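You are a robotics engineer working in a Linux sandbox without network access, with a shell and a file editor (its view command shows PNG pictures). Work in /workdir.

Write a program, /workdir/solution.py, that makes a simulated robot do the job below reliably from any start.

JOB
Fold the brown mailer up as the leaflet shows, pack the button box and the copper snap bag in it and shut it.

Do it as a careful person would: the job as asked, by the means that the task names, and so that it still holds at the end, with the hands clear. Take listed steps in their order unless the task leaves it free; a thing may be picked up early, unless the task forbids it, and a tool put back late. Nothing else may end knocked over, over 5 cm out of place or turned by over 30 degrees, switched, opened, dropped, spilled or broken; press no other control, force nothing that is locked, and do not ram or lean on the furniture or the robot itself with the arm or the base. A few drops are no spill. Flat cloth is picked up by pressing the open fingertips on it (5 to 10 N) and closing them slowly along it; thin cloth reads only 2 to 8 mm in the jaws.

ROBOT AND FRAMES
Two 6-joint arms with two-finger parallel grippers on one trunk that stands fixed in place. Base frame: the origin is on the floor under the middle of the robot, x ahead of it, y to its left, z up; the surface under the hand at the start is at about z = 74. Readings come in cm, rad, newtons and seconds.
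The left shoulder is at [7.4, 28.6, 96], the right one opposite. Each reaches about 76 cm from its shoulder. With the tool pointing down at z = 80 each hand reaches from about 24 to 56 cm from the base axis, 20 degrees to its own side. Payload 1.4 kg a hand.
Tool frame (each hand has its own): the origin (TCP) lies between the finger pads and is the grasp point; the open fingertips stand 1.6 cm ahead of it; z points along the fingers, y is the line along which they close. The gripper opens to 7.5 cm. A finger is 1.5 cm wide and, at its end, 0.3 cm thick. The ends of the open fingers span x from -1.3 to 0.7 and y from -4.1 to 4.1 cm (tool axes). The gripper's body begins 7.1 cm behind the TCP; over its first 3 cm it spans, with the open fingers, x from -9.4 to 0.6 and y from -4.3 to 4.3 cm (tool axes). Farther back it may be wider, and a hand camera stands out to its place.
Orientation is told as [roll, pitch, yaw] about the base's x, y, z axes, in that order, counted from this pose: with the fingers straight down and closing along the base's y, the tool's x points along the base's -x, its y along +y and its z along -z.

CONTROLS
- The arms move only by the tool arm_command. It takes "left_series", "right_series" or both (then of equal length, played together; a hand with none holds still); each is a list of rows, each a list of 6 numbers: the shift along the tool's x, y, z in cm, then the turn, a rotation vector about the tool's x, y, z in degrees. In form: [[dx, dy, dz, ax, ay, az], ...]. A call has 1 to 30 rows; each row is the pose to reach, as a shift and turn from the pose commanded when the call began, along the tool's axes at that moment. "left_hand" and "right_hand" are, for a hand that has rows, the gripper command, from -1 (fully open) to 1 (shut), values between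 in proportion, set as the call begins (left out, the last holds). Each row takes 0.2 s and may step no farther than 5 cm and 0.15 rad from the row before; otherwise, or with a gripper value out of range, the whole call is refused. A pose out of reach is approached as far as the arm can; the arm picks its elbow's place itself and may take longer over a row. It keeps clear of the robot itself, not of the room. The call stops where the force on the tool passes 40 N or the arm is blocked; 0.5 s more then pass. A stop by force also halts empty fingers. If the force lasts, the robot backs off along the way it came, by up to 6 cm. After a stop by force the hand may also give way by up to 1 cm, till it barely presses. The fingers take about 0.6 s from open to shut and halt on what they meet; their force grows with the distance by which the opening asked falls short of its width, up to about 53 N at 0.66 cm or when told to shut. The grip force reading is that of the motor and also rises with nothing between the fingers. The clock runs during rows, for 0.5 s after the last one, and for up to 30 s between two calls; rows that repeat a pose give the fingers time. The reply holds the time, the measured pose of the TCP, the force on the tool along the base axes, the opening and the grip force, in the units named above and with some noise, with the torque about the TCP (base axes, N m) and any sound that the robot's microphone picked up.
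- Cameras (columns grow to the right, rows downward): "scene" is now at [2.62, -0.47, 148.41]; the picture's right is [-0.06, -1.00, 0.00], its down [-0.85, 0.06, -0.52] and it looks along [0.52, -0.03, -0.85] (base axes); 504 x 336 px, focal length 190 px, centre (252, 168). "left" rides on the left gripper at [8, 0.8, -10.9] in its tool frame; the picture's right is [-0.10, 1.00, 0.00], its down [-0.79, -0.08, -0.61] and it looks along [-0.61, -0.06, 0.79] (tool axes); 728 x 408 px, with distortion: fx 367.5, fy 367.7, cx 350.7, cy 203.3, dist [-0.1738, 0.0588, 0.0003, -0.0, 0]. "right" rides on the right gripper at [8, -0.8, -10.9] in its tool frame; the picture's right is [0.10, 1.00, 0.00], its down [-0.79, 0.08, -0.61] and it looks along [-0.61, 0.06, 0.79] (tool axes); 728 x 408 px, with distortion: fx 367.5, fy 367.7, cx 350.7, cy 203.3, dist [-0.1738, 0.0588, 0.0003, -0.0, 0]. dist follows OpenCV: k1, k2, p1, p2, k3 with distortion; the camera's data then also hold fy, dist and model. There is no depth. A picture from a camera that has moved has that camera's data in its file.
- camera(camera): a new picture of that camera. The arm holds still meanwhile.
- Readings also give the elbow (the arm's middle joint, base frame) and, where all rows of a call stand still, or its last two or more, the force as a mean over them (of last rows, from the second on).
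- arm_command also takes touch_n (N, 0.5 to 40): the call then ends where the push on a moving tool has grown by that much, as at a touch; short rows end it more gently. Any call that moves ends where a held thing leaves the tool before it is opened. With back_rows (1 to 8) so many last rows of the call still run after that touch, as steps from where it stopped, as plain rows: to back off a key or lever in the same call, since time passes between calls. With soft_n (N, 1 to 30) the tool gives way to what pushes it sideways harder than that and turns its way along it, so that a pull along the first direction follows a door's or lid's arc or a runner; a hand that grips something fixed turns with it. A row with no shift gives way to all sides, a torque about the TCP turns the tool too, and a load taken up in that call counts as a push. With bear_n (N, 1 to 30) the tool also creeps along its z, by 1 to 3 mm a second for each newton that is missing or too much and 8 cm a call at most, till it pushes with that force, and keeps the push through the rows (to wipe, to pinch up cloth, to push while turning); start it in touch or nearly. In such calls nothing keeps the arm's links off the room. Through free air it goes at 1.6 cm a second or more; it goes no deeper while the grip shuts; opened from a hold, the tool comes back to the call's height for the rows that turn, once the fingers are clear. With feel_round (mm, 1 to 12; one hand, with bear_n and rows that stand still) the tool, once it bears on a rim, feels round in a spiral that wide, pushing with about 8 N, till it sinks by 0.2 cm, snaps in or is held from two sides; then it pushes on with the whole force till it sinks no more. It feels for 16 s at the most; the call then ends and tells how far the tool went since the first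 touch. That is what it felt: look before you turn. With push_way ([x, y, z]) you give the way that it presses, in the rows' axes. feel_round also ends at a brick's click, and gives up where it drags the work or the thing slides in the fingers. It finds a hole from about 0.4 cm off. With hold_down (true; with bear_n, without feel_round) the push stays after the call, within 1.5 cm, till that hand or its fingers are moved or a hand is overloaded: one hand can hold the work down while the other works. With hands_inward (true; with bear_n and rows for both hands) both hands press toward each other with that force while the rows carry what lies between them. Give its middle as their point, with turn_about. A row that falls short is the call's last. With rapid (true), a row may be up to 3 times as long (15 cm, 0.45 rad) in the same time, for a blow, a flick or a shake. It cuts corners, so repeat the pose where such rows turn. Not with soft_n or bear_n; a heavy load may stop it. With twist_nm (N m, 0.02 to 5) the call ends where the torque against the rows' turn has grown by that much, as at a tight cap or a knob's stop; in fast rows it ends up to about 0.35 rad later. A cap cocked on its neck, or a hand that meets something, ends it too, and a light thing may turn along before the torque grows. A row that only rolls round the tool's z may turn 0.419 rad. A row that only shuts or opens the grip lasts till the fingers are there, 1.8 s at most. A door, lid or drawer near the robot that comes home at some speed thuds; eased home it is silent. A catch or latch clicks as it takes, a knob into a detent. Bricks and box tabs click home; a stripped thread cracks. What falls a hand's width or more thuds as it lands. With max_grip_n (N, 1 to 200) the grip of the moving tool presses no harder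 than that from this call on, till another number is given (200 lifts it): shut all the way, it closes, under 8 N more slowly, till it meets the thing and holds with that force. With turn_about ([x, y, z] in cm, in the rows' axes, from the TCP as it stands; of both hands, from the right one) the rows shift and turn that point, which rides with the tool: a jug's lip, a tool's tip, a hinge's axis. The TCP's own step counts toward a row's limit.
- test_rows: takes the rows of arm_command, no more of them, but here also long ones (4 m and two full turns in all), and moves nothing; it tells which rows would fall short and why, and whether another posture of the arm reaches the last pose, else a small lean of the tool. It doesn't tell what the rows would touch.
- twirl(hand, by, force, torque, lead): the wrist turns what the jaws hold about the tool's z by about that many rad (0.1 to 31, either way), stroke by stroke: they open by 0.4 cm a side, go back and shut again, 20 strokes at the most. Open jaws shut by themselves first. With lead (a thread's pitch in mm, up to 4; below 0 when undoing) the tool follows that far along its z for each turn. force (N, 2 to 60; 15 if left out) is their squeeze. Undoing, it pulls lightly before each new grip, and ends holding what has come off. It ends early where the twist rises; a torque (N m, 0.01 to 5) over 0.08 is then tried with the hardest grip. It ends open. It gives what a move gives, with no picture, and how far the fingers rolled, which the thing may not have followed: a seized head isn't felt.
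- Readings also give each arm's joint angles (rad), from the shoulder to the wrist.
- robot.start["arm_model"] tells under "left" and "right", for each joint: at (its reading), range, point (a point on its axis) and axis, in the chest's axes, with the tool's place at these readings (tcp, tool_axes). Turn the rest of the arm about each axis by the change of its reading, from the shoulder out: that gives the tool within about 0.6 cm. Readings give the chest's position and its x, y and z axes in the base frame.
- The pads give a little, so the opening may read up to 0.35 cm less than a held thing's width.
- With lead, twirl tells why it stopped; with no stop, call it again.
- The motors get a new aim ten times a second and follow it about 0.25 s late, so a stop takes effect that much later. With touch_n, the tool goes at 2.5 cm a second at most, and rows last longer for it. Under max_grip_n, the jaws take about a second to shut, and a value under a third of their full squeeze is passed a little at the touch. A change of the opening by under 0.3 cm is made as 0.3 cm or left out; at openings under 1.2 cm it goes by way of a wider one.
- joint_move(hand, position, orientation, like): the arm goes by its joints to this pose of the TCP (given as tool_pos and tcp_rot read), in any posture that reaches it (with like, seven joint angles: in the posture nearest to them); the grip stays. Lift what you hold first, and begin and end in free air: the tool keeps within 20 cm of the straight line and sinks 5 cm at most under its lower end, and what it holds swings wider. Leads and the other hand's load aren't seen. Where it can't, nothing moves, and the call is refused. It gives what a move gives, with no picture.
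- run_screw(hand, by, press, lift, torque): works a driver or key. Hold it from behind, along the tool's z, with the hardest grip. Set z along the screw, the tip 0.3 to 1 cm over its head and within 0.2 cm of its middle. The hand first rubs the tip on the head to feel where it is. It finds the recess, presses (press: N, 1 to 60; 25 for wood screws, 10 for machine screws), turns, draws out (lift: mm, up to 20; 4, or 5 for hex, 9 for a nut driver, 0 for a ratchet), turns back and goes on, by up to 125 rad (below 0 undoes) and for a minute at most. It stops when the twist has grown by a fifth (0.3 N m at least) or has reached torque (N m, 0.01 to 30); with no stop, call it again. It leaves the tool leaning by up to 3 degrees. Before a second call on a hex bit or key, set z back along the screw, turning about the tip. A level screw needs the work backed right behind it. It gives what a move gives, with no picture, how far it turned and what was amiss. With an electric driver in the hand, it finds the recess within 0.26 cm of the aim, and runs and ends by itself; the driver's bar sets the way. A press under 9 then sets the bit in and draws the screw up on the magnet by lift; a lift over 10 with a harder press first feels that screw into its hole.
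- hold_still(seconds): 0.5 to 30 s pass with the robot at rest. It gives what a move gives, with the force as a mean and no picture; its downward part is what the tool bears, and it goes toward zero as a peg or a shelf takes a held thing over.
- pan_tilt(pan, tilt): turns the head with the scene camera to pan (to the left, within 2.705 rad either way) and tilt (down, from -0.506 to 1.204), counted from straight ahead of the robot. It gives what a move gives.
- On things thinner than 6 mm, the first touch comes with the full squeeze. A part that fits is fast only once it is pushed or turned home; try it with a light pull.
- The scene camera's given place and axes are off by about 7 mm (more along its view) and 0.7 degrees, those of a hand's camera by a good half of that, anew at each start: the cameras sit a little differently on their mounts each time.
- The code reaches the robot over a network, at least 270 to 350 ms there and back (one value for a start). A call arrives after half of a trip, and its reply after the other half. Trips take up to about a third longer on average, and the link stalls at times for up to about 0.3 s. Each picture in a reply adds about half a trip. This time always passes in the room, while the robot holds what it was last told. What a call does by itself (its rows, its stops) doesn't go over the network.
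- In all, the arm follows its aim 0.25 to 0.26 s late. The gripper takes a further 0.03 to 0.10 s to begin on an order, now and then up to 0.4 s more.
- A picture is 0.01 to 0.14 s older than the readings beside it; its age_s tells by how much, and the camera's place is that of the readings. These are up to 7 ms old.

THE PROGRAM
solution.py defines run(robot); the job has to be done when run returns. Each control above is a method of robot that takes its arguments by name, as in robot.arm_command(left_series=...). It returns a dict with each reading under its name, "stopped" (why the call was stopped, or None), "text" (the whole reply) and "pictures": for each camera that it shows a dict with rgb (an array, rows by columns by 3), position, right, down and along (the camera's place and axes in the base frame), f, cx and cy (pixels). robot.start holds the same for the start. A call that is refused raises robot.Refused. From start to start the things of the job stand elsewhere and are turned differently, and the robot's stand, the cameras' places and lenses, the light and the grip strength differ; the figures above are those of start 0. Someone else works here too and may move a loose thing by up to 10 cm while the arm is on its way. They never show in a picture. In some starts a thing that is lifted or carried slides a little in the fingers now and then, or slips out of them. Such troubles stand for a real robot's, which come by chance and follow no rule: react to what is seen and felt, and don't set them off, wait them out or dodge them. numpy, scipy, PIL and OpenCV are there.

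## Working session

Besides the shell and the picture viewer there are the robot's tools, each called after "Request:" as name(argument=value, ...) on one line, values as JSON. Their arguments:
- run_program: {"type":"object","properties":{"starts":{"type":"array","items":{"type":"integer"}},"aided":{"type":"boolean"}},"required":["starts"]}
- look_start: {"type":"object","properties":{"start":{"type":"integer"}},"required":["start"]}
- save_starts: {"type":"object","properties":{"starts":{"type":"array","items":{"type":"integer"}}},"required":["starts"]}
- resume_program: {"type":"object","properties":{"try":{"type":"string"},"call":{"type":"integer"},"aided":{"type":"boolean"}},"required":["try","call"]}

Start 0 reads:
t: 0.0
left_tool_pos: [26.87, 4.18, 99.37]
left_tcp_rot: [-0.01, 0.002, -0.007]
left_wrist_force: [-0.3, 0.3, -0.8]
left_wrist_torque: [-0.03, -0.01, -0.03]
left_finger_gap: 7.52
left_grasp_force: 0.0
left_joint angles: [0.792, 0.344, 0.0, 1.367, 1.424, 1.562, 0.785]
left_elbow: [13.7, 22.22, 120.89]
right_tool_pos: [34.62, -28.21, 95.29]
right_tcp_rot: [0.005, 0.007, 0.002]
right_wrist_force: [0.3, -1.2, -0.6]
right_wrist_torque: [-0.02, -0.01, -0.04]
right_finger_gap: 7.52
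right_grasp_force: 0.1
right_joint angles: [0.052, 0.236, 0.0, 1.67, 1.243, 1.566, 0.051]
right_elbow: [14.1, -29.59, 121.71]
chest position: [-0.0, -0.01, 96.0]
chest axes: [[1.0, -0.0004, 0.0], [0.0004, 1.0, 0.0], [0.0, 0.0, 1.0]]
head pan, tilt: [-0.065, 1.025]
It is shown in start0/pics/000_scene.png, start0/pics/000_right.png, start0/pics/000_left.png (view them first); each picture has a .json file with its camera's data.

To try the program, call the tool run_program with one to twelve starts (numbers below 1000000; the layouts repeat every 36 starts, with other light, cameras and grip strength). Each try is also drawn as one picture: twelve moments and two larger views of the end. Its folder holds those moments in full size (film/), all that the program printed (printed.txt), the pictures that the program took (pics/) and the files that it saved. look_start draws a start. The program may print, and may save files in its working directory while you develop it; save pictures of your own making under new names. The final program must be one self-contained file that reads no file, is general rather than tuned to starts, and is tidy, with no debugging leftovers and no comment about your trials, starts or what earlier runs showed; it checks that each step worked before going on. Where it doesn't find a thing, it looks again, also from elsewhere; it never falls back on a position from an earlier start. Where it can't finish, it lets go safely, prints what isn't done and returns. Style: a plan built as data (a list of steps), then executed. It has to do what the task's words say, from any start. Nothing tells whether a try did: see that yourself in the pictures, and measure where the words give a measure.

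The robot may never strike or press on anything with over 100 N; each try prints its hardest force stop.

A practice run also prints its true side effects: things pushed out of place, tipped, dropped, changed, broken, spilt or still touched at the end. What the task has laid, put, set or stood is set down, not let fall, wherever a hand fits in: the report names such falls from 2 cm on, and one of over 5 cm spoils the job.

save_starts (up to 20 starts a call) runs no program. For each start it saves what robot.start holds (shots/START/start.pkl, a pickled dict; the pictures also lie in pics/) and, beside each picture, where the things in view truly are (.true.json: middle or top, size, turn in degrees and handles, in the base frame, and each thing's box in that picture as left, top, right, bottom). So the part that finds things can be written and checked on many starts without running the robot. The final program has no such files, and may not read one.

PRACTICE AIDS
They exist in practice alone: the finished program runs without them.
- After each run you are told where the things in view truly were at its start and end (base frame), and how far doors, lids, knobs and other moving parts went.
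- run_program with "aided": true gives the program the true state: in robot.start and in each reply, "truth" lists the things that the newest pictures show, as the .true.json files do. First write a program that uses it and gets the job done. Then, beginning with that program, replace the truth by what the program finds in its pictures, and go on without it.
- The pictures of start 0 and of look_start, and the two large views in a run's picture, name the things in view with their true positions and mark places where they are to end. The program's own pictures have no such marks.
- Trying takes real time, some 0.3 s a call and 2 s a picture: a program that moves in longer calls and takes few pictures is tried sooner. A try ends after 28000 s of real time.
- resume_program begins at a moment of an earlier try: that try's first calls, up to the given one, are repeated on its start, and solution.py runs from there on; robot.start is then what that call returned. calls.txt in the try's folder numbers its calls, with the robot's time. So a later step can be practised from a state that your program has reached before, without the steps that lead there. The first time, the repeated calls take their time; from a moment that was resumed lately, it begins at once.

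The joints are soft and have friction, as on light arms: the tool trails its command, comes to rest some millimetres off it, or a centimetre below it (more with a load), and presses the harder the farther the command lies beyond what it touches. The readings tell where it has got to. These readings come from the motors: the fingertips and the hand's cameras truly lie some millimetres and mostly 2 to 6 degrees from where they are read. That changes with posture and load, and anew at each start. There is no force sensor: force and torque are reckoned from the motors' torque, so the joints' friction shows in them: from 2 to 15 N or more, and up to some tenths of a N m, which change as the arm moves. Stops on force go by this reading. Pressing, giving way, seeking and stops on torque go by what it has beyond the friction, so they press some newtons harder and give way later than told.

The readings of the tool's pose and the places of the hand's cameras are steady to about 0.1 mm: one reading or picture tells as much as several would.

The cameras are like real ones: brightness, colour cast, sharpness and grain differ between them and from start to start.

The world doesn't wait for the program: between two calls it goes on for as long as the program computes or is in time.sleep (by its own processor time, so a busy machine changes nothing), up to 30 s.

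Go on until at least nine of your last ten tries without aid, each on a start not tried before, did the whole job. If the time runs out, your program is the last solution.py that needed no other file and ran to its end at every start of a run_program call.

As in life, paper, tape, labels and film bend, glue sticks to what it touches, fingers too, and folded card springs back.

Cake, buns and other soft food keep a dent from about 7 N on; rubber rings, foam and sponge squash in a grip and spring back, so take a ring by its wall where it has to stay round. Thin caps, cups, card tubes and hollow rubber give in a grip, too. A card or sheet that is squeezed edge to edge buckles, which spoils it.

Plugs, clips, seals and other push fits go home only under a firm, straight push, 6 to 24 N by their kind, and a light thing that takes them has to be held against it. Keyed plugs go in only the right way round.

```bash
cd /workdir; ls -laR . | head -50; cat start0/pics/*.json; nproc; free -g; python3 -V; pip list 2>/dev/null | head -50
```

```text
.:
total 16
drwxr-xr-x  4 agent agent 4096 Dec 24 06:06 .
drwxr-xr-x 22 root  root  4096 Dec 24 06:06 ..
drwxr-xr-x  2 agent agent 4096 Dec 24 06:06 pics
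drwxr-xr-x  3 agent agent 4096 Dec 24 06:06 start0

./pics:
total 8
drwxr-xr-x 2 agent agent 4096 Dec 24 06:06 .
drwxr-xr-x 4 agent agent 4096 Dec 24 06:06 ..

./start0:
total 12
drwxr-xr-x 3 agent agent 4096 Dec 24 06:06 .
drwxr-xr-x 4 agent agent 4096 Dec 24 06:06 ..
drwxr-xr-x 2 agent agent 4096 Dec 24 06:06 pics

./start0/pics:
total 1148
drwxr-xr-x 2 agent agent   4096 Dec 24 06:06 .
drwxr-xr-x 3 agent agent   4096 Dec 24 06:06 ..
-rw-r--r-- 1 agent agent    272 Jan  1  1970 000_left.json
-rw-r--r-- 1 agent agent 420321 Jan  1  1970 000_left.png
-rw-r--r-- 1 agent agent    272 Jan  1  1970 000_right.json
-rw-r--r-- 1 agent agent 454365 Jan  1  1970 000_right.png
-rw-r--r-- 1 agent agent    195 Jan  1  1970 000_scene.json
-rw-r--r-- 1 agent agent 274824 Jan  1  1970 000_scene.png
{"position": [18.96, 4.97, 110.47], "right": [0.1032, 0.9946, -0.0101], "down": [0.7883, -0.0756, 0.6106], "along": [0.6066, -0.071, -0.7919], "f": 367.5, "cx": 350.7, "cy": 203.3, "fy": 367.7, "dist": [-0.1738, 0.0588, 0.0003, -0.0, 0], "model": "radial", "age_s": 0.112}{"position": [26.76, -29.04, 106.31], "right": [-0.0997, 0.995, 0.0059], "down": [0.7921, 0.0757, 0.6058], "along": [0.6023, 0.0651, -0.7957], "f": 367.5, "cx": 350.7, "cy": 203.3, "fy": 367.7, "dist": [-0.1738, 0.0588, 0.0003, -0.0, 0], "model": "radial", "age_s": 0.134}{"position": [2.62, -0.47, 148.41], "right": [-0.0644, -0.9979, 0.0], "down": [-0.8527, 0.055, -0.5194], "along": [0.5184, -0.0334, -0.8545], "f": 190.5, "cx": 252.0, "cy": 168.0, "age_s": 0.119}2
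               total        used        free      shared  buff/cache   available
Mem:               3           0           3           0           0           3
Swap:              0           0           0
Python 3.13.15
```

View /workdir/start0/pics/000_scene.png

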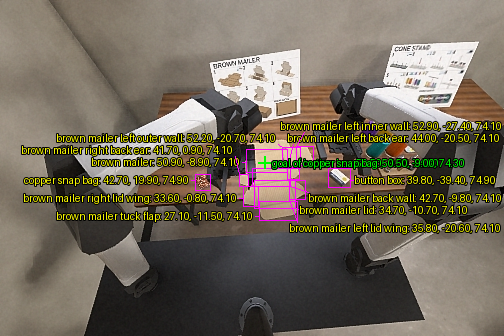

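View /workdir/start0/pics/000_right.png

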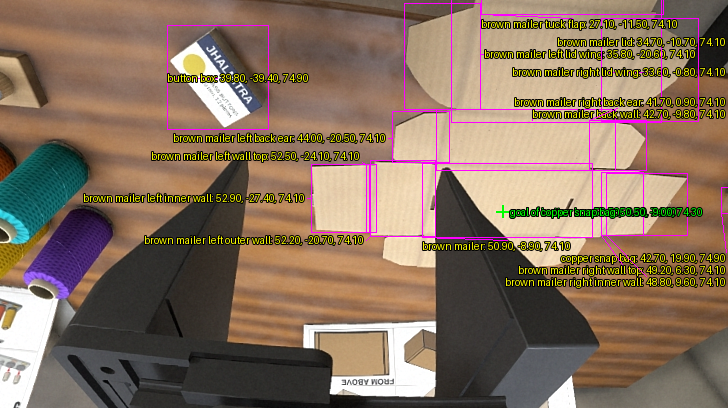

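View /workdir/start0/pics/000_left.png

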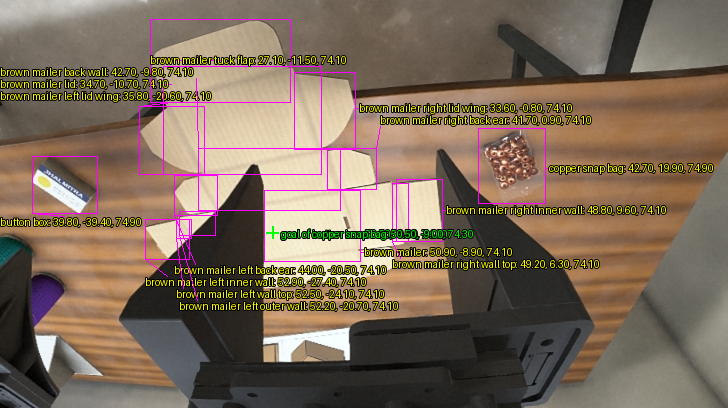

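Request:
save_starts(starts=[0,1,2,3,4,5,6,7,8,9,10,11,12,13,14,15,16,17,18,19])

```text
shots/0: start.pkl, pics/000_scene.true.json, pics/000_right.true.json, pics/000_left.true.json
shots/1: start.pkl, pics/000_scene.true.json, pics/000_right.true.json, pics/000_left.true.json
shots/2: start.pkl, pics/000_scene.true.json, pics/000_right.true.json, pics/000_left.true.json
shots/3: start.pkl, pics/000_scene.true.json, pics/000_right.true.json, pics/000_left.true.json
shots/4: start.pkl, pics/000_scene.true.json, pics/000_right.true.json, pics/000_left.true.json
shots/5: start.pkl, pics/000_scene.true.json, pics/000_right.true.json, pics/000_left.true.json
shots/6: start.pkl, pics/000_scene.true.json, pics/000_right.true.json, pics/000_left.true.json
shots/7: start.pkl, pics/000_scene.true.json, pics/000_right.true.json, pics/000_left.true.json
shots/8: start.pkl, pics/000_scene.true.json, pics/000_right.true.json, pics/000_left.true.json
shots/9: start.pkl, pics/000_scene.true.json, pics/000_right.true.json, pics/000_left.true.json
shots/10: start.pkl, pics/000_scene.true.json, pics/000_right.true.json, pics/000_left.true.json
shots/11: start.pkl, pics/000_scene.true.json, pics/000_right.true.json, pics/000_left.true.json
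shots/12: start.pkl, pics/000_scene.true.json, pics/000_right.true.json, pics/000_left.true.json
shots/13: start.pkl, pics/000_scene.true.json, pics/000_right.true.json, pics/000_left.true.json
shots/14: start.pkl, pics/000_scene.true.json, pics/000_right.true.json, pics/000_left.true.json
shots/15: start.pkl, pics/000_scene.true.json, pics/000_right.true.json, pics/000_left.true.json
shots/16: start.pkl, pics/000_scene.true.json, pics/000_right.true.json, pics/000_left.true.json
shots/17: start.pkl, pics/000_scene.true.json, pics/000_right.true.json, pics/000_left.true.json
shots/18: start.pkl, pics/000_scene.true.json, pics/000_right.true.json, pics/000_left.true.json
shots/19: start.pkl, pics/000_scene.true.json, pics/000_right.true.json, pics/000_left.true.json
```

Request:
save_starts(starts=[20,21,22,23,24,25,26,27,28,29,30,31,32,33,34,35])

```text
shots/20: start.pkl, pics/000_scene.true.json, pics/000_right.true.json, pics/000_left.true.json
shots/21: start.pkl, pics/000_scene.true.json, pics/000_right.true.json, pics/000_left.true.json
shots/22: start.pkl, pics/000_scene.true.json, pics/000_right.true.json, pics/000_left.true.json
shots/23: start.pkl, pics/000_scene.true.json, pics/000_right.true.json, pics/000_left.true.json
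shots/24: start.pkl, pics/000_scene.true.json, pics/000_right.true.json, pics/000_left.true.json
shots/25: start.pkl, pics/000_scene.true.json, pics/000_right.true.json, pics/000_left.true.json
shots/26: start.pkl, pics/000_scene.true.json, pics/000_right.true.json, pics/000_left.true.json
shots/27: start.pkl, pics/000_scene.true.json, pics/000_right.true.json, pics/000_left.true.json
shots/28: start.pkl, pics/000_scene.true.json, pics/000_right.true.json, pics/000_left.true.json
shots/29: start.pkl, pics/000_scene.true.json, pics/000_right.true.json, pics/000_left.true.json
shots/30: start.pkl, pics/000_scene.true.json, pics/000_right.true.json, pics/000_left.true.json
shots/31: start.pkl, pics/000_scene.true.json, pics/000_right.true.json, pics/000_left.true.json
shots/32: start.pkl, pics/000_scene.true.json, pics/000_right.true.json, pics/000_left.true.json
shots/33: start.pkl, pics/000_scene.true.json, pics/000_right.true.json, pics/000_left.true.json
shots/34: start.pkl, pics/000_scene.true.json, pics/000_right.true.json, pics/000_left.true.json
shots/35: start.pkl, pics/000_scene.true.json, pics/000_right.true.json, pics/000_left.true.json
```

```bash
cd /workdir; ls -R shots/0; cat shots/0/pics/000_scene.true.json; echo; cat shots/0/pics/000_right.true.json; echo; python3 -c "
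import pickle
d=pickle.load(open('shots/0/start.pkl','rb'))
for k,v in d.items():
    if k=='pictures':
        for c,p in v.items(): print(c,{a:(b if a!='rgb' else b.shape) for a,b in p.items()})
    else: print(k,':',v)
"
```

```text
shots/0:
pics
start.pkl

shots/0/pics:
000_left.json
000_left.png
000_left.true.json
000_right.json
000_right.png
000_right.true.json
000_scene.json
000_scene.png
000_scene.true.json
{"time_s": 0.0, "things": [{"name": "brown mailer", "centre": [50.9, -8.9, 74.1], "size": [17.6, 10.3, 0.3], "yaw": 96.0, "tilt": 0, "foot_top_z": [74.0, 74.3], "box": [246, 149, 287, 172]}, {"name": "button box", "centre": [39.8, -39.4, 74.9], "size": [7.5, 4.5, 1.8], "yaw": 35.0, "tilt": 0, "foot_top_z": [74.0, 75.8], "box": [328, 168, 350, 187]}, {"name": "brown mailer inside", "top": [50.5, -9.0, 74.3], "size": [13.2, 7.6], "yaw": 96.0}, {"name": "copper snap bag", "centre": [42.7, 19.9, 74.9], "size": [5.1, 8.8, 1.7], "yaw": -64.0, "tilt": 1, "foot_top_z": [73.9, 75.8], "box": [195, 174, 210, 190]}, {"name": "brown mailer left lid wing", "centre": [35.8, -20.6, 74.1], "handles": [[35.0, -22.8, 74.1]], "moves": "turns", "axis": [-0.99, -0.11, 0.0], "pivot": [35.7, -18.3, 74.1], "now": 0.0, "shut_open": [90.0, 0.0], "box": [289, 180, 305, 199]}, {"name": "brown mailer left back ear", "centre": [44.0, -20.5, 74.1], "handles": [[44.6, -22.1, 74.1]], "moves": "turns", "axis": [-0.99, -0.11, 0.0], "pivot": [43.6, -18.3, 74.1], "now": 0.0, "shut_open": [90.0, 0.0], "box": [287, 167, 299, 179]}, {"name": "brown mailer right lid wing", "centre": [33.6, -0.8, 74.1], "handles": [[32.4, 1.2, 74.1]], "moves": "turns", "axis": [0.99, 0.11, 0.0], "pivot": [34.0, -3.0, 74.1], "now": 0.0, "shut_open": [90.0, 0.0], "box": [243, 186, 258, 206]}, {"name": "brown mailer lid",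 "centre": [34.7, -10.7, 74.1], "moves": "turns", "axis": [-0.11, 0.99, 0.0], "pivot": [39.7, -10.1, 74.1], "now": -0.0, "shut_open": [90.0, 0.0], "box": [254, 180, 295, 208]}, {"name": "brown mailer left inner wall", "centre": [52.9, -27.4, 74.1], "handles": [[53.1, -29.6, 74.1]], "moves": "turns", "axis": [-0.99, -0.11, 0.0], "pivot": [52.6, -24.4, 74.1], "now": -0.0, "shut_open": [90.0, 0.0], "box": [296, 146, 313, 165]}, {"name": "brown mailer tuck flap", "centre": [27.1, -11.5, 74.1], "handles": [[25.2, -11.7, 74.1]], "moves": "turns", "axis": [-0.11, 0.99, 0.0], "pivot": [29.8, -11.2, 74.1], "now": -0.0, "shut_open": [90.0, 0.0], "box": [259, 201, 297, 220]}, {"name": "brown mailer left wall top", "centre": [52.5, -24.1, 74.1], "moves": "turns", "axis": [-0.99, -0.11, 0.0], "pivot": [52.5, -23.8, 74.1], "now": -0.0, "shut_open": [90.0, 0.0]}, {"name": "brown mailer left outer wall", "centre": [52.2, -20.7, 74.1], "moves": "turns", "axis": [-0.99, -0.11, 0.0], "pivot": [51.8, -17.7, 74.1], "now": -0.0, "shut_open": [90.0, 0.0], "box": [282, 147, 300, 168]}, {"name": "brown mailer back wall", "centre": [42.7, -9.8, 74.1], "moves": "turns", "axis": [-0.11, 0.99, 0.0], "pivot": [45.7, -9.5, 74.1], "now": -0.0, "shut_open": [90.0, 0.0], "box": [252, 168, 290, 186]}, {"name": "brown mailer right back ear", "centre": [41.7, 0.9, 74.1], "handles": [[41.9, 2.6, 74.1]], "moves": "turns", "axis": [0.99, 0.11, 0.0], "pivot": [41.7, -1.4, 74.1], "now": 0.0, "shut_open": [90.0, 0.0], "box": [239, 174, 248, 186]}, {"name": "brown mailer right wall top", "centre": [49.2, 6.3, 74.1], "moves": "turns", "axis": [0.99, 0.11, 0.0], "pivot": [49.2, 5.9, 74.1], "now": -0.0, "shut_open": [90.0, 0.0]}, {"name": "brown mailer right inner wall", "centre": [48.8, 9.6, 74.1], "handles": [[48.6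, 11.8, 74.1]], "moves": "turns", "axis": [0.99, 0.11, 0.0], "pivot": [49.1, 6.6, 74.1], "now": -0.0, "shut_open": [90.0, 0.0]}]}
{"time_s": 0.0, "things": [{"name": "brown mailer", "centre": [50.9, -8.9, 74.1], "size": [17.6, 10.3, 0.3], "yaw": 96.0, "tilt": 0, "foot_top_z": [74.0, 74.3], "box": [422, 163, 592, 237]}, {"name": "button box", "centre": [39.8, -39.4, 74.9], "size": [7.5, 4.5, 1.8], "yaw": 35.0, "tilt": 0, "foot_top_z": [74.0, 75.8], "box": [167, 25, 268, 129]}, {"name": "brown mailer inside", "top": [50.5, -9.0, 74.3], "size": [13.2, 7.6], "yaw": 96.0}, {"name": "copper snap bag", "centre": [42.7, 19.9, 74.9], "size": [5.1, 8.8, 1.7], "yaw": -64.0, "tilt": 1, "foot_top_z": [73.9, 75.8], "box": [721, 187, 731, 213]}, {"name": "brown mailer left lid wing", "centre": [35.8, -20.6, 74.1], "handles": [[35.0, -22.8, 74.1]], "moves": "turns", "axis": [-0.99, -0.11, 0.0], "pivot": [35.7, -18.3, 74.1], "now": 0.0, "shut_open": [90.0, 0.0], "box": [404, 3, 480, 109]}, {"name": "brown mailer left back ear", "centre": [44.0, -20.5, 74.1], "handles": [[44.6, -22.1, 74.1]], "moves": "turns", "axis": [-0.99, -0.11, 0.0], "pivot": [43.6, -18.3, 74.1], "now": 0.0, "shut_open": [90.0, 0.0], "box": [392, 111, 449, 162]}, {"name": "brown mailer right lid wing", "centre": [33.6, -0.8, 74.1], "handles": [[32.4, 1.2, 74.1]], "moves": "turns", "axis": [0.99, 0.11, 0.0], "pivot": [34.0, -3.0, 74.1], "now": 0.0, "shut_open": [90.0, 0.0], "box": [601, 18, 698, 121]}, {"name": "brown mailer lid", "centre": [34.7, -10.7, 74.1], "moves": "turns", "axis": [-0.11, 0.99, 0.0], "pivot": [39.7, -10.1, 74.1], "now": -0.0, "shut_open": [90.0, 0.0], "box": [451, -5, 661, 122]}, {"name": "brown mailer left inner wall", "centre": [52.9, -27.4, 74.1], "handles": [[53.1, -29.6, 74.1]], "moves": "turns",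 "axis": [-0.99, -0.11, 0.0], "pivot": [52.6, -24.4, 74.1], "now": -0.0, "shut_open": [90.0, 0.0], "box": [311, 164, 369, 232]}, {"name": "brown mailer tuck flap", "centre": [27.1, -11.5, 74.1], "handles": [[25.2, -11.7, 74.1]], "moves": "turns", "axis": [-0.11, 0.99, 0.0], "pivot": [29.8, -11.2, 74.1], "now": -0.0, "shut_open": [90.0, 0.0], "box": [481, -21, 663, 14]}, {"name": "brown mailer left wall top", "centre": [52.5, -24.1, 74.1], "moves": "turns", "axis": [-0.99, -0.11, 0.0], "pivot": [52.5, -23.8, 74.1], "now": -0.0, "shut_open": [90.0, 0.0], "box": [366, 164, 376, 232]}, {"name": "brown mailer left outer wall", "centre": [52.2, -20.7, 74.1], "moves": "turns", "axis": [-0.99, -0.11, 0.0], "pivot": [51.8, -17.7, 74.1], "now": -0.0, "shut_open": [90.0, 0.0], "box": [370, 160, 435, 236]}, {"name": "brown mailer back wall", "centre": [42.7, -9.8, 74.1], "moves": "turns", "axis": [-0.11, 0.99, 0.0], "pivot": [45.7, -9.5, 74.1], "now": -0.0, "shut_open": [90.0, 0.0], "box": [436, 109, 615, 170]}, {"name": "brown mailer right back ear", "centre": [41.7, 0.9, 74.1], "handles": [[41.9, 2.6, 74.1]], "moves": "turns", "axis": [0.99, 0.11, 0.0], "pivot": [41.7, -1.4, 74.1], "now": 0.0, "shut_open": [90.0, 0.0], "box": [589, 120, 646, 170]}, {"name": "brown mailer right wall top", "centre": [49.2, 6.3, 74.1], "moves": "turns", "axis": [0.99, 0.11, 0.0], "pivot": [49.2, 5.9, 74.1], "now": -0.0, "shut_open": [90.0, 0.0], "box": [601, 172, 643, 235]}, {"name": "brown mailer right inner wall", "centre": [48.8, 9.6, 74.1], "handles": [[48.6, 11.8, 74.1]], "moves": "turns", "axis": [0.99, 0.11, 0.0], "pivot": [49.1, 6.6, 74.1], "now": -0.0, "shut_open": [90.0, 0.0], "box": [606, 173, 687, 235]}]}
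stopped : None
text : t: 0.0
left_tool_pos: [26.87, 4.18, 99.37]
left_tcp_rot: [-0.01, 0.002, -0.007]
left_wrist_force: [-0.3, 0.3, -0.8]
left_wrist_torque: [-0.03, -0.01, -0.03]
left_finger_gap: 7.52
left_grasp_force: 0.0
left_joint angles: [0.792, 0.344, 0.0, 1.367, 1.424, 1.562, 0.785]
left_elbow: [13.7, 22.22, 120.89]
right_tool_pos: [34.62, -28.21, 95.29]
right_tcp_rot: [0.005, 0.007, 0.002]
right_wrist_force: [0.3, -1.2, -0.6]
right_wrist_torque: [-0.02, -0.01, -0.04]
right_finger_gap: 7.52
right_grasp_force: 0.1
right_joint angles: [0.052, 0.236, 0.0, 1.67, 1.243, 1.566, 0.051]
right_elbow: [14.1, -29.59, 121.71]
chest position: [-0.0, -0.01, 96.0]
chest axes: [[1.0, -0.0004, 0.0], [0.0004, 1.0, 0.0], [0.0, 0.0, 1.0]]
head pan, tilt: [-0.065, 1.025]
t : 0.0
left_tool_pos : [26.87, 4.18, 99.37]
left_tcp_rot : [-0.01, 0.002, -0.007]
left_wrist_force : [-0.3, 0.3, -0.8]
left_wrist_torque : [-0.03, -0.01, -0.03]
left_finger_gap : 7.52
left_grasp_force : 0.0
left_joint angles : [0.792, 0.344, 0.0, 1.367, 1.424, 1.562, 0.785]
left_elbow : [13.7, 22.22, 120.89]
right_tool_pos : [34.62, -28.21, 95.29]
right_tcp_rot : [0.005, 0.007, 0.002]
right_wrist_force : [0.3, -1.2, -0.6]
right_wrist_torque : [-0.02, -0.01, -0.04]
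right_finger_gap : 7.52
right_grasp_force : 0.1
right_joint angles : [0.052, 0.236, 0.0, 1.67, 1.243, 1.566, 0.051]
right_elbow : [14.1, -29.59, 121.71]
chest position : [-0.0, -0.01, 96.0]
chest axes : [[1.0, -0.0004, 0.0], [0.0004, 1.0, 0.0], [0.0, 0.0, 1.0]]
head pan, tilt : [-0.065, 1.025]
scene {'position': array([  2.62,  -0.47, 148.41]), 'right': array([-0.0644, -0.9979,  0.    ]), 'down': array([-0.8527,  0.055 , -0.5194]), 'along': array([ 0.5184, -0.0334, -0.8545]), 'f': 190.5, 'cx': 252.0, 'cy': 168.0, 'age_s': 0.119, 'rgb': (336, 504, 3)}
right {'position': array([ 26.76, -29.04, 106.31]), 'right': array([-0.0997,  0.995 ,  0.0059]), 'down': array([0.7921, 0.0757, 0.6058]), 'along': array([ 0.6023,  0.0651, -0.7957]), 'f': 367.5, 'cx': 350.7, 'cy': 203.3, 'fy': 367.7, 'dist': array([-0.1738,  0.0588,  0.0003, -0.    ,  0.    ]), 'model': 'radial', 'age_s': 0.134, 'rgb': (408, 728, 3)}
left {'position': array([ 18.96,   4.97, 110.47]), 'right': array([ 0.1032,  0.9946, -0.0101]), 'down': array([ 0.7883, -0.0756,  0.6106]), 'along': array([ 0.6066, -0.071 , -0.7919]), 'f': 367.5, 'cx': 350.7, 'cy': 203.3, 'fy': 367.7, 'dist': array([-0.1738,  0.0588,  0.0003, -0.    ,  0.    ]), 'model': 'radial', 'age_s': 0.112, 'rgb': (408, 728, 3)}
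arm_model : {'left': {'at': [0.79238, 0.34366, 0.0, 1.36694, 1.42489, 1.56277, 0.78592], 'range': [[-2.58309, 3.01942], [-1.53589, 2.05949], [0.0, 0.0], [0.03491, 3.05433], [-1.53589, 1.53589], [0.03491, 3.10669], [-2.05949, 2.05949]], 'point': [[6.0, 30.0, -4.09], [7.4, 28.57, 0.0], [7.4, 28.57, 0.0], [13.65, 22.24, 24.86], [31.27, 4.37, 27.38], [34.08, 1.53, 20.01], [31.3, 4.31, 16.45]], 'axis': [[0.0, 0.0, -1.0], [0.712, 0.7021, 0.0], [0.0, 0.0, 0.0], [0.712, 0.7021, 0.0], [0.712, 0.7021, 0.0], [0.7021, -0.712, 0.0061], [0.0014, 0.01, 1.0]], 'slides': [False, False, False, False, False, False, False], 'tcp': [26.88, 4.2, 3.36], 'tool_axes': [[-1.0, 0.0065, 0.0013], [0.0065, 0.9999, -0.01], [-0.0014, -0.01, -1.0]]}, 'right': {'at': [0.05201, 0.23492, 0.0, 1.67063, 1.24302, 1.56539, 0.05061], 'range': [[-2.58309, 3.01942], [-1.53589, 2.05949], [0.0, 0.0], [0.03491, 3.05433], [-1.53589, 1.53589], [0.03491, 3.10669], [-2.05949, 2.05949]], 'point': [[6.0, -30.0, -4.09], [8.0, -29.89, 0.0], [8.0, -29.89, 0.0], [14.13, -29.57, 25.67], [39.21, -28.27, 23.29], [43.11, -28.07, 15.87], [39.14, -28.25, 12.36]], 'axis': [[0.0, 0.0, 1.0], [-0.0521, 0.9986, 0.0], [0.0, 0.0, 0.0], [-0.0521, 0.9986, 0.0], [-0.0521, 0.9986, 0.0], [-0.9986, -0.0521, 0.0069], [-0.0071, 0.0051, -1.0]], 'slides': [False, False, False, False, False, False, False], 'tcp': [34.64, -28.19, -0.7], 'tool_axes': [[-1.0, -0.0015, 0.0071], [-0.0015, 1.0, 0.0051], [-0.0071, 0.0051, -1.0]]}}
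```

```bash
cd /workdir; mkdir -p v; python3 -c "
from PIL import Image
im=Image.open('shots/0/pics/000_scene.png'); im.resize((1512,1008),Image.LANCZOS).save('v/a.png')
W=Image.new('RGB',(504*3,336*4))
for i in range(12):
    W.paste(Image.open(f'shots/{i}/pics/000_scene.png'),((i%3)*504,(i//3)*336))
W.save('v/b.png')
"
```

```text
(no output)
```

View /workdir/v/a.png

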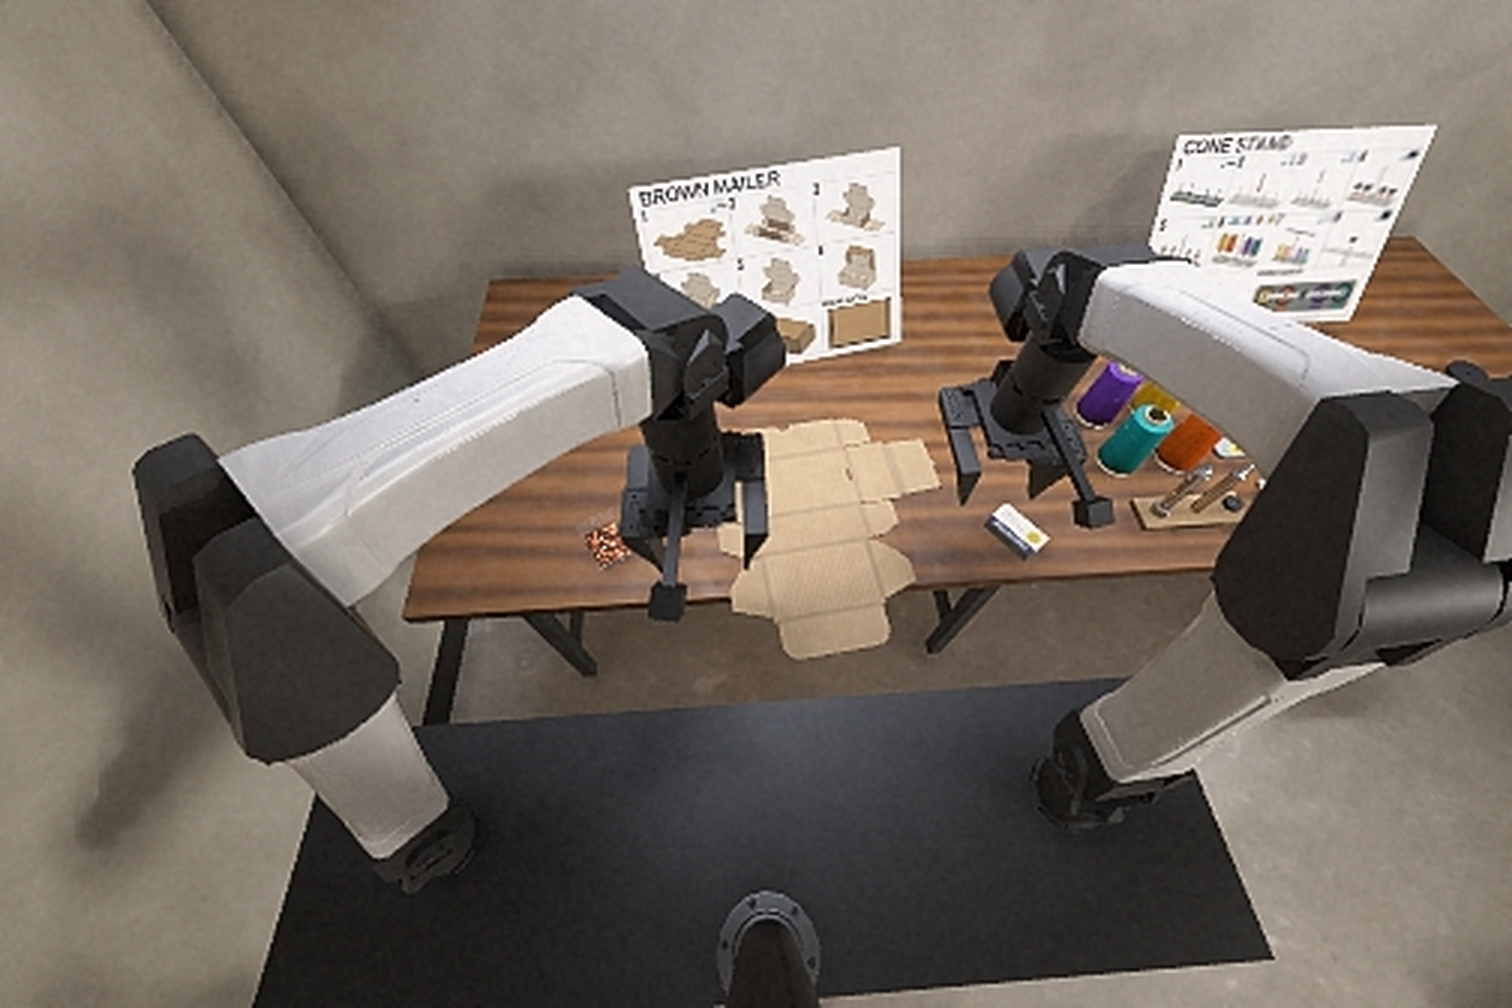

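View /workdir/v/b.png

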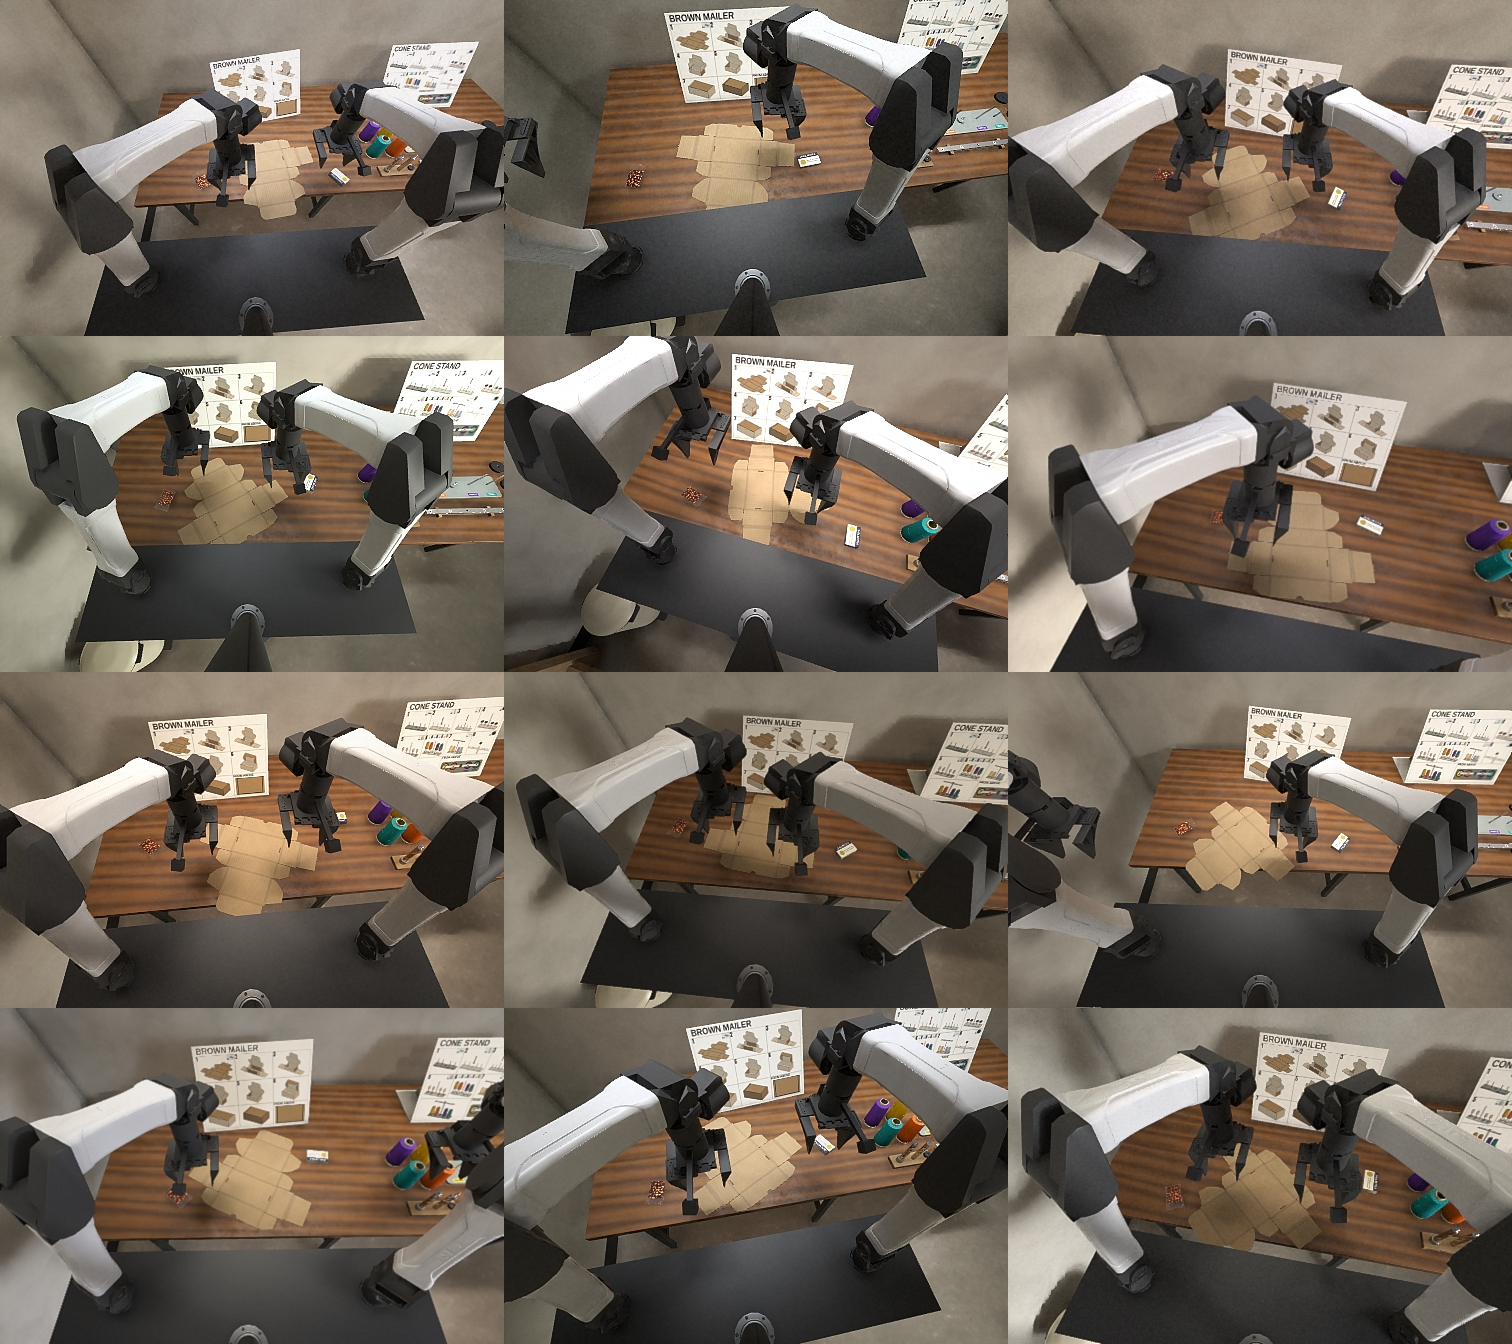

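```bash
cd /workdir; python3 -c "
import json,pickle,numpy as np
names=set()
for s in range(36):
    T={}
    for c in ['scene','left','right']:
        for t in json.load(open(f'shots/{s}/pics/000_{c}.true.json'))['things']: T[t['name']]=t
    names|=set(T)
    d=pickle.load(open(f'shots/{s}/start.pkl','rb'))
    m=T.get('brown mailer'); b=T.get('button box',{}); g=T.get('copper snap bag',{})
    l=T.get('brown mailer lid') or T.get('brown mailer back wall')
    v=np.array(l['centre'][:2])-np.array(m['centre'][:2])
    print(s,m['centre'],m['size'],'liddir %.0f'%np.degrees(np.arctan2(v[1],v[0])),'| box',b.get('centre'),b.get('size'),b.get('yaw'),'| bag',g.get('centre'),g.get('size'),g.get('yaw'), d['chest position'], round(d['pictures']['scene']['f']),round(d['pictures']['left']['f']))
print(names)
"
python3 -c "
from PIL import Image
W=Image.new('RGB',(504*3,336*4))
for i in range(12):
    W.paste(Image.open(f'shots/{i+12}/pics/000_scene.png'),((i%3)*504,(i//3)*336))
W.save('v/b.png')
"
```

```text
0 [50.9, -8.9, 74.1] [17.6, 10.3, 0.3] liddir -174 | box [39.8, -39.4, 74.9] [7.5, 4.5, 1.8] 35.0 | bag [42.7, 19.9, 74.9] [5.1, 8.8, 1.7] -64.0 [-0.0, -0.01, 96.0] 190 368
1 [39.9, 0.4, 74.1] [17.6, 10.3, 0.3] liddir 167 | box [32.1, -25.0, 74.9] [7.5, 4.5, 1.8] -86.0 | bag [34.3, 36.3, 74.9] [5.1, 8.8, 1.7] -102.0 [0.0, 0.0, 96.0] 220 368
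2 [30.3, 5.5, 74.1] [17.6, 10.3, 0.3] liddir 27 | box [35.6, -25.3, 74.9] [7.5, 4.5, 1.8] 154.0 | bag [39.4, 39.0, 74.9] [5.1, 8.8, 1.7] 168.0 [0.01, -0.0, 96.0] 223 368
3 [30.9, 4.5, 74.1] [17.6, 10.3, 0.3] liddir 29 | box [43.1, -25.6, 74.9] [7.5, 4.5, 1.8] 154.0 | bag [36.8, 31.6, 74.9] [5.1, 8.8, 1.7] 73.0 [-0.02, 0.01, 95.99] 207 368
4 [39.3, 11.1, 74.1] [17.6, 10.3, 0.3] liddir -78 | box [30.1, -25.0, 74.9] [7.5, 4.5, 1.8] 180.0 | bag [29.2, 34.1, 74.9] [5.1, 8.8, 1.7] 160.0 [-0.01, 0.0, 95.98] 212 368Traceback (most recent call last):
  File "<string>", line 12, in <module>
    v=np.array(l['centre'][:2])-np.array(m['centre'][:2])
               ~^^^^^^^^^^
TypeError: 'NoneType' object is not subscriptable
```

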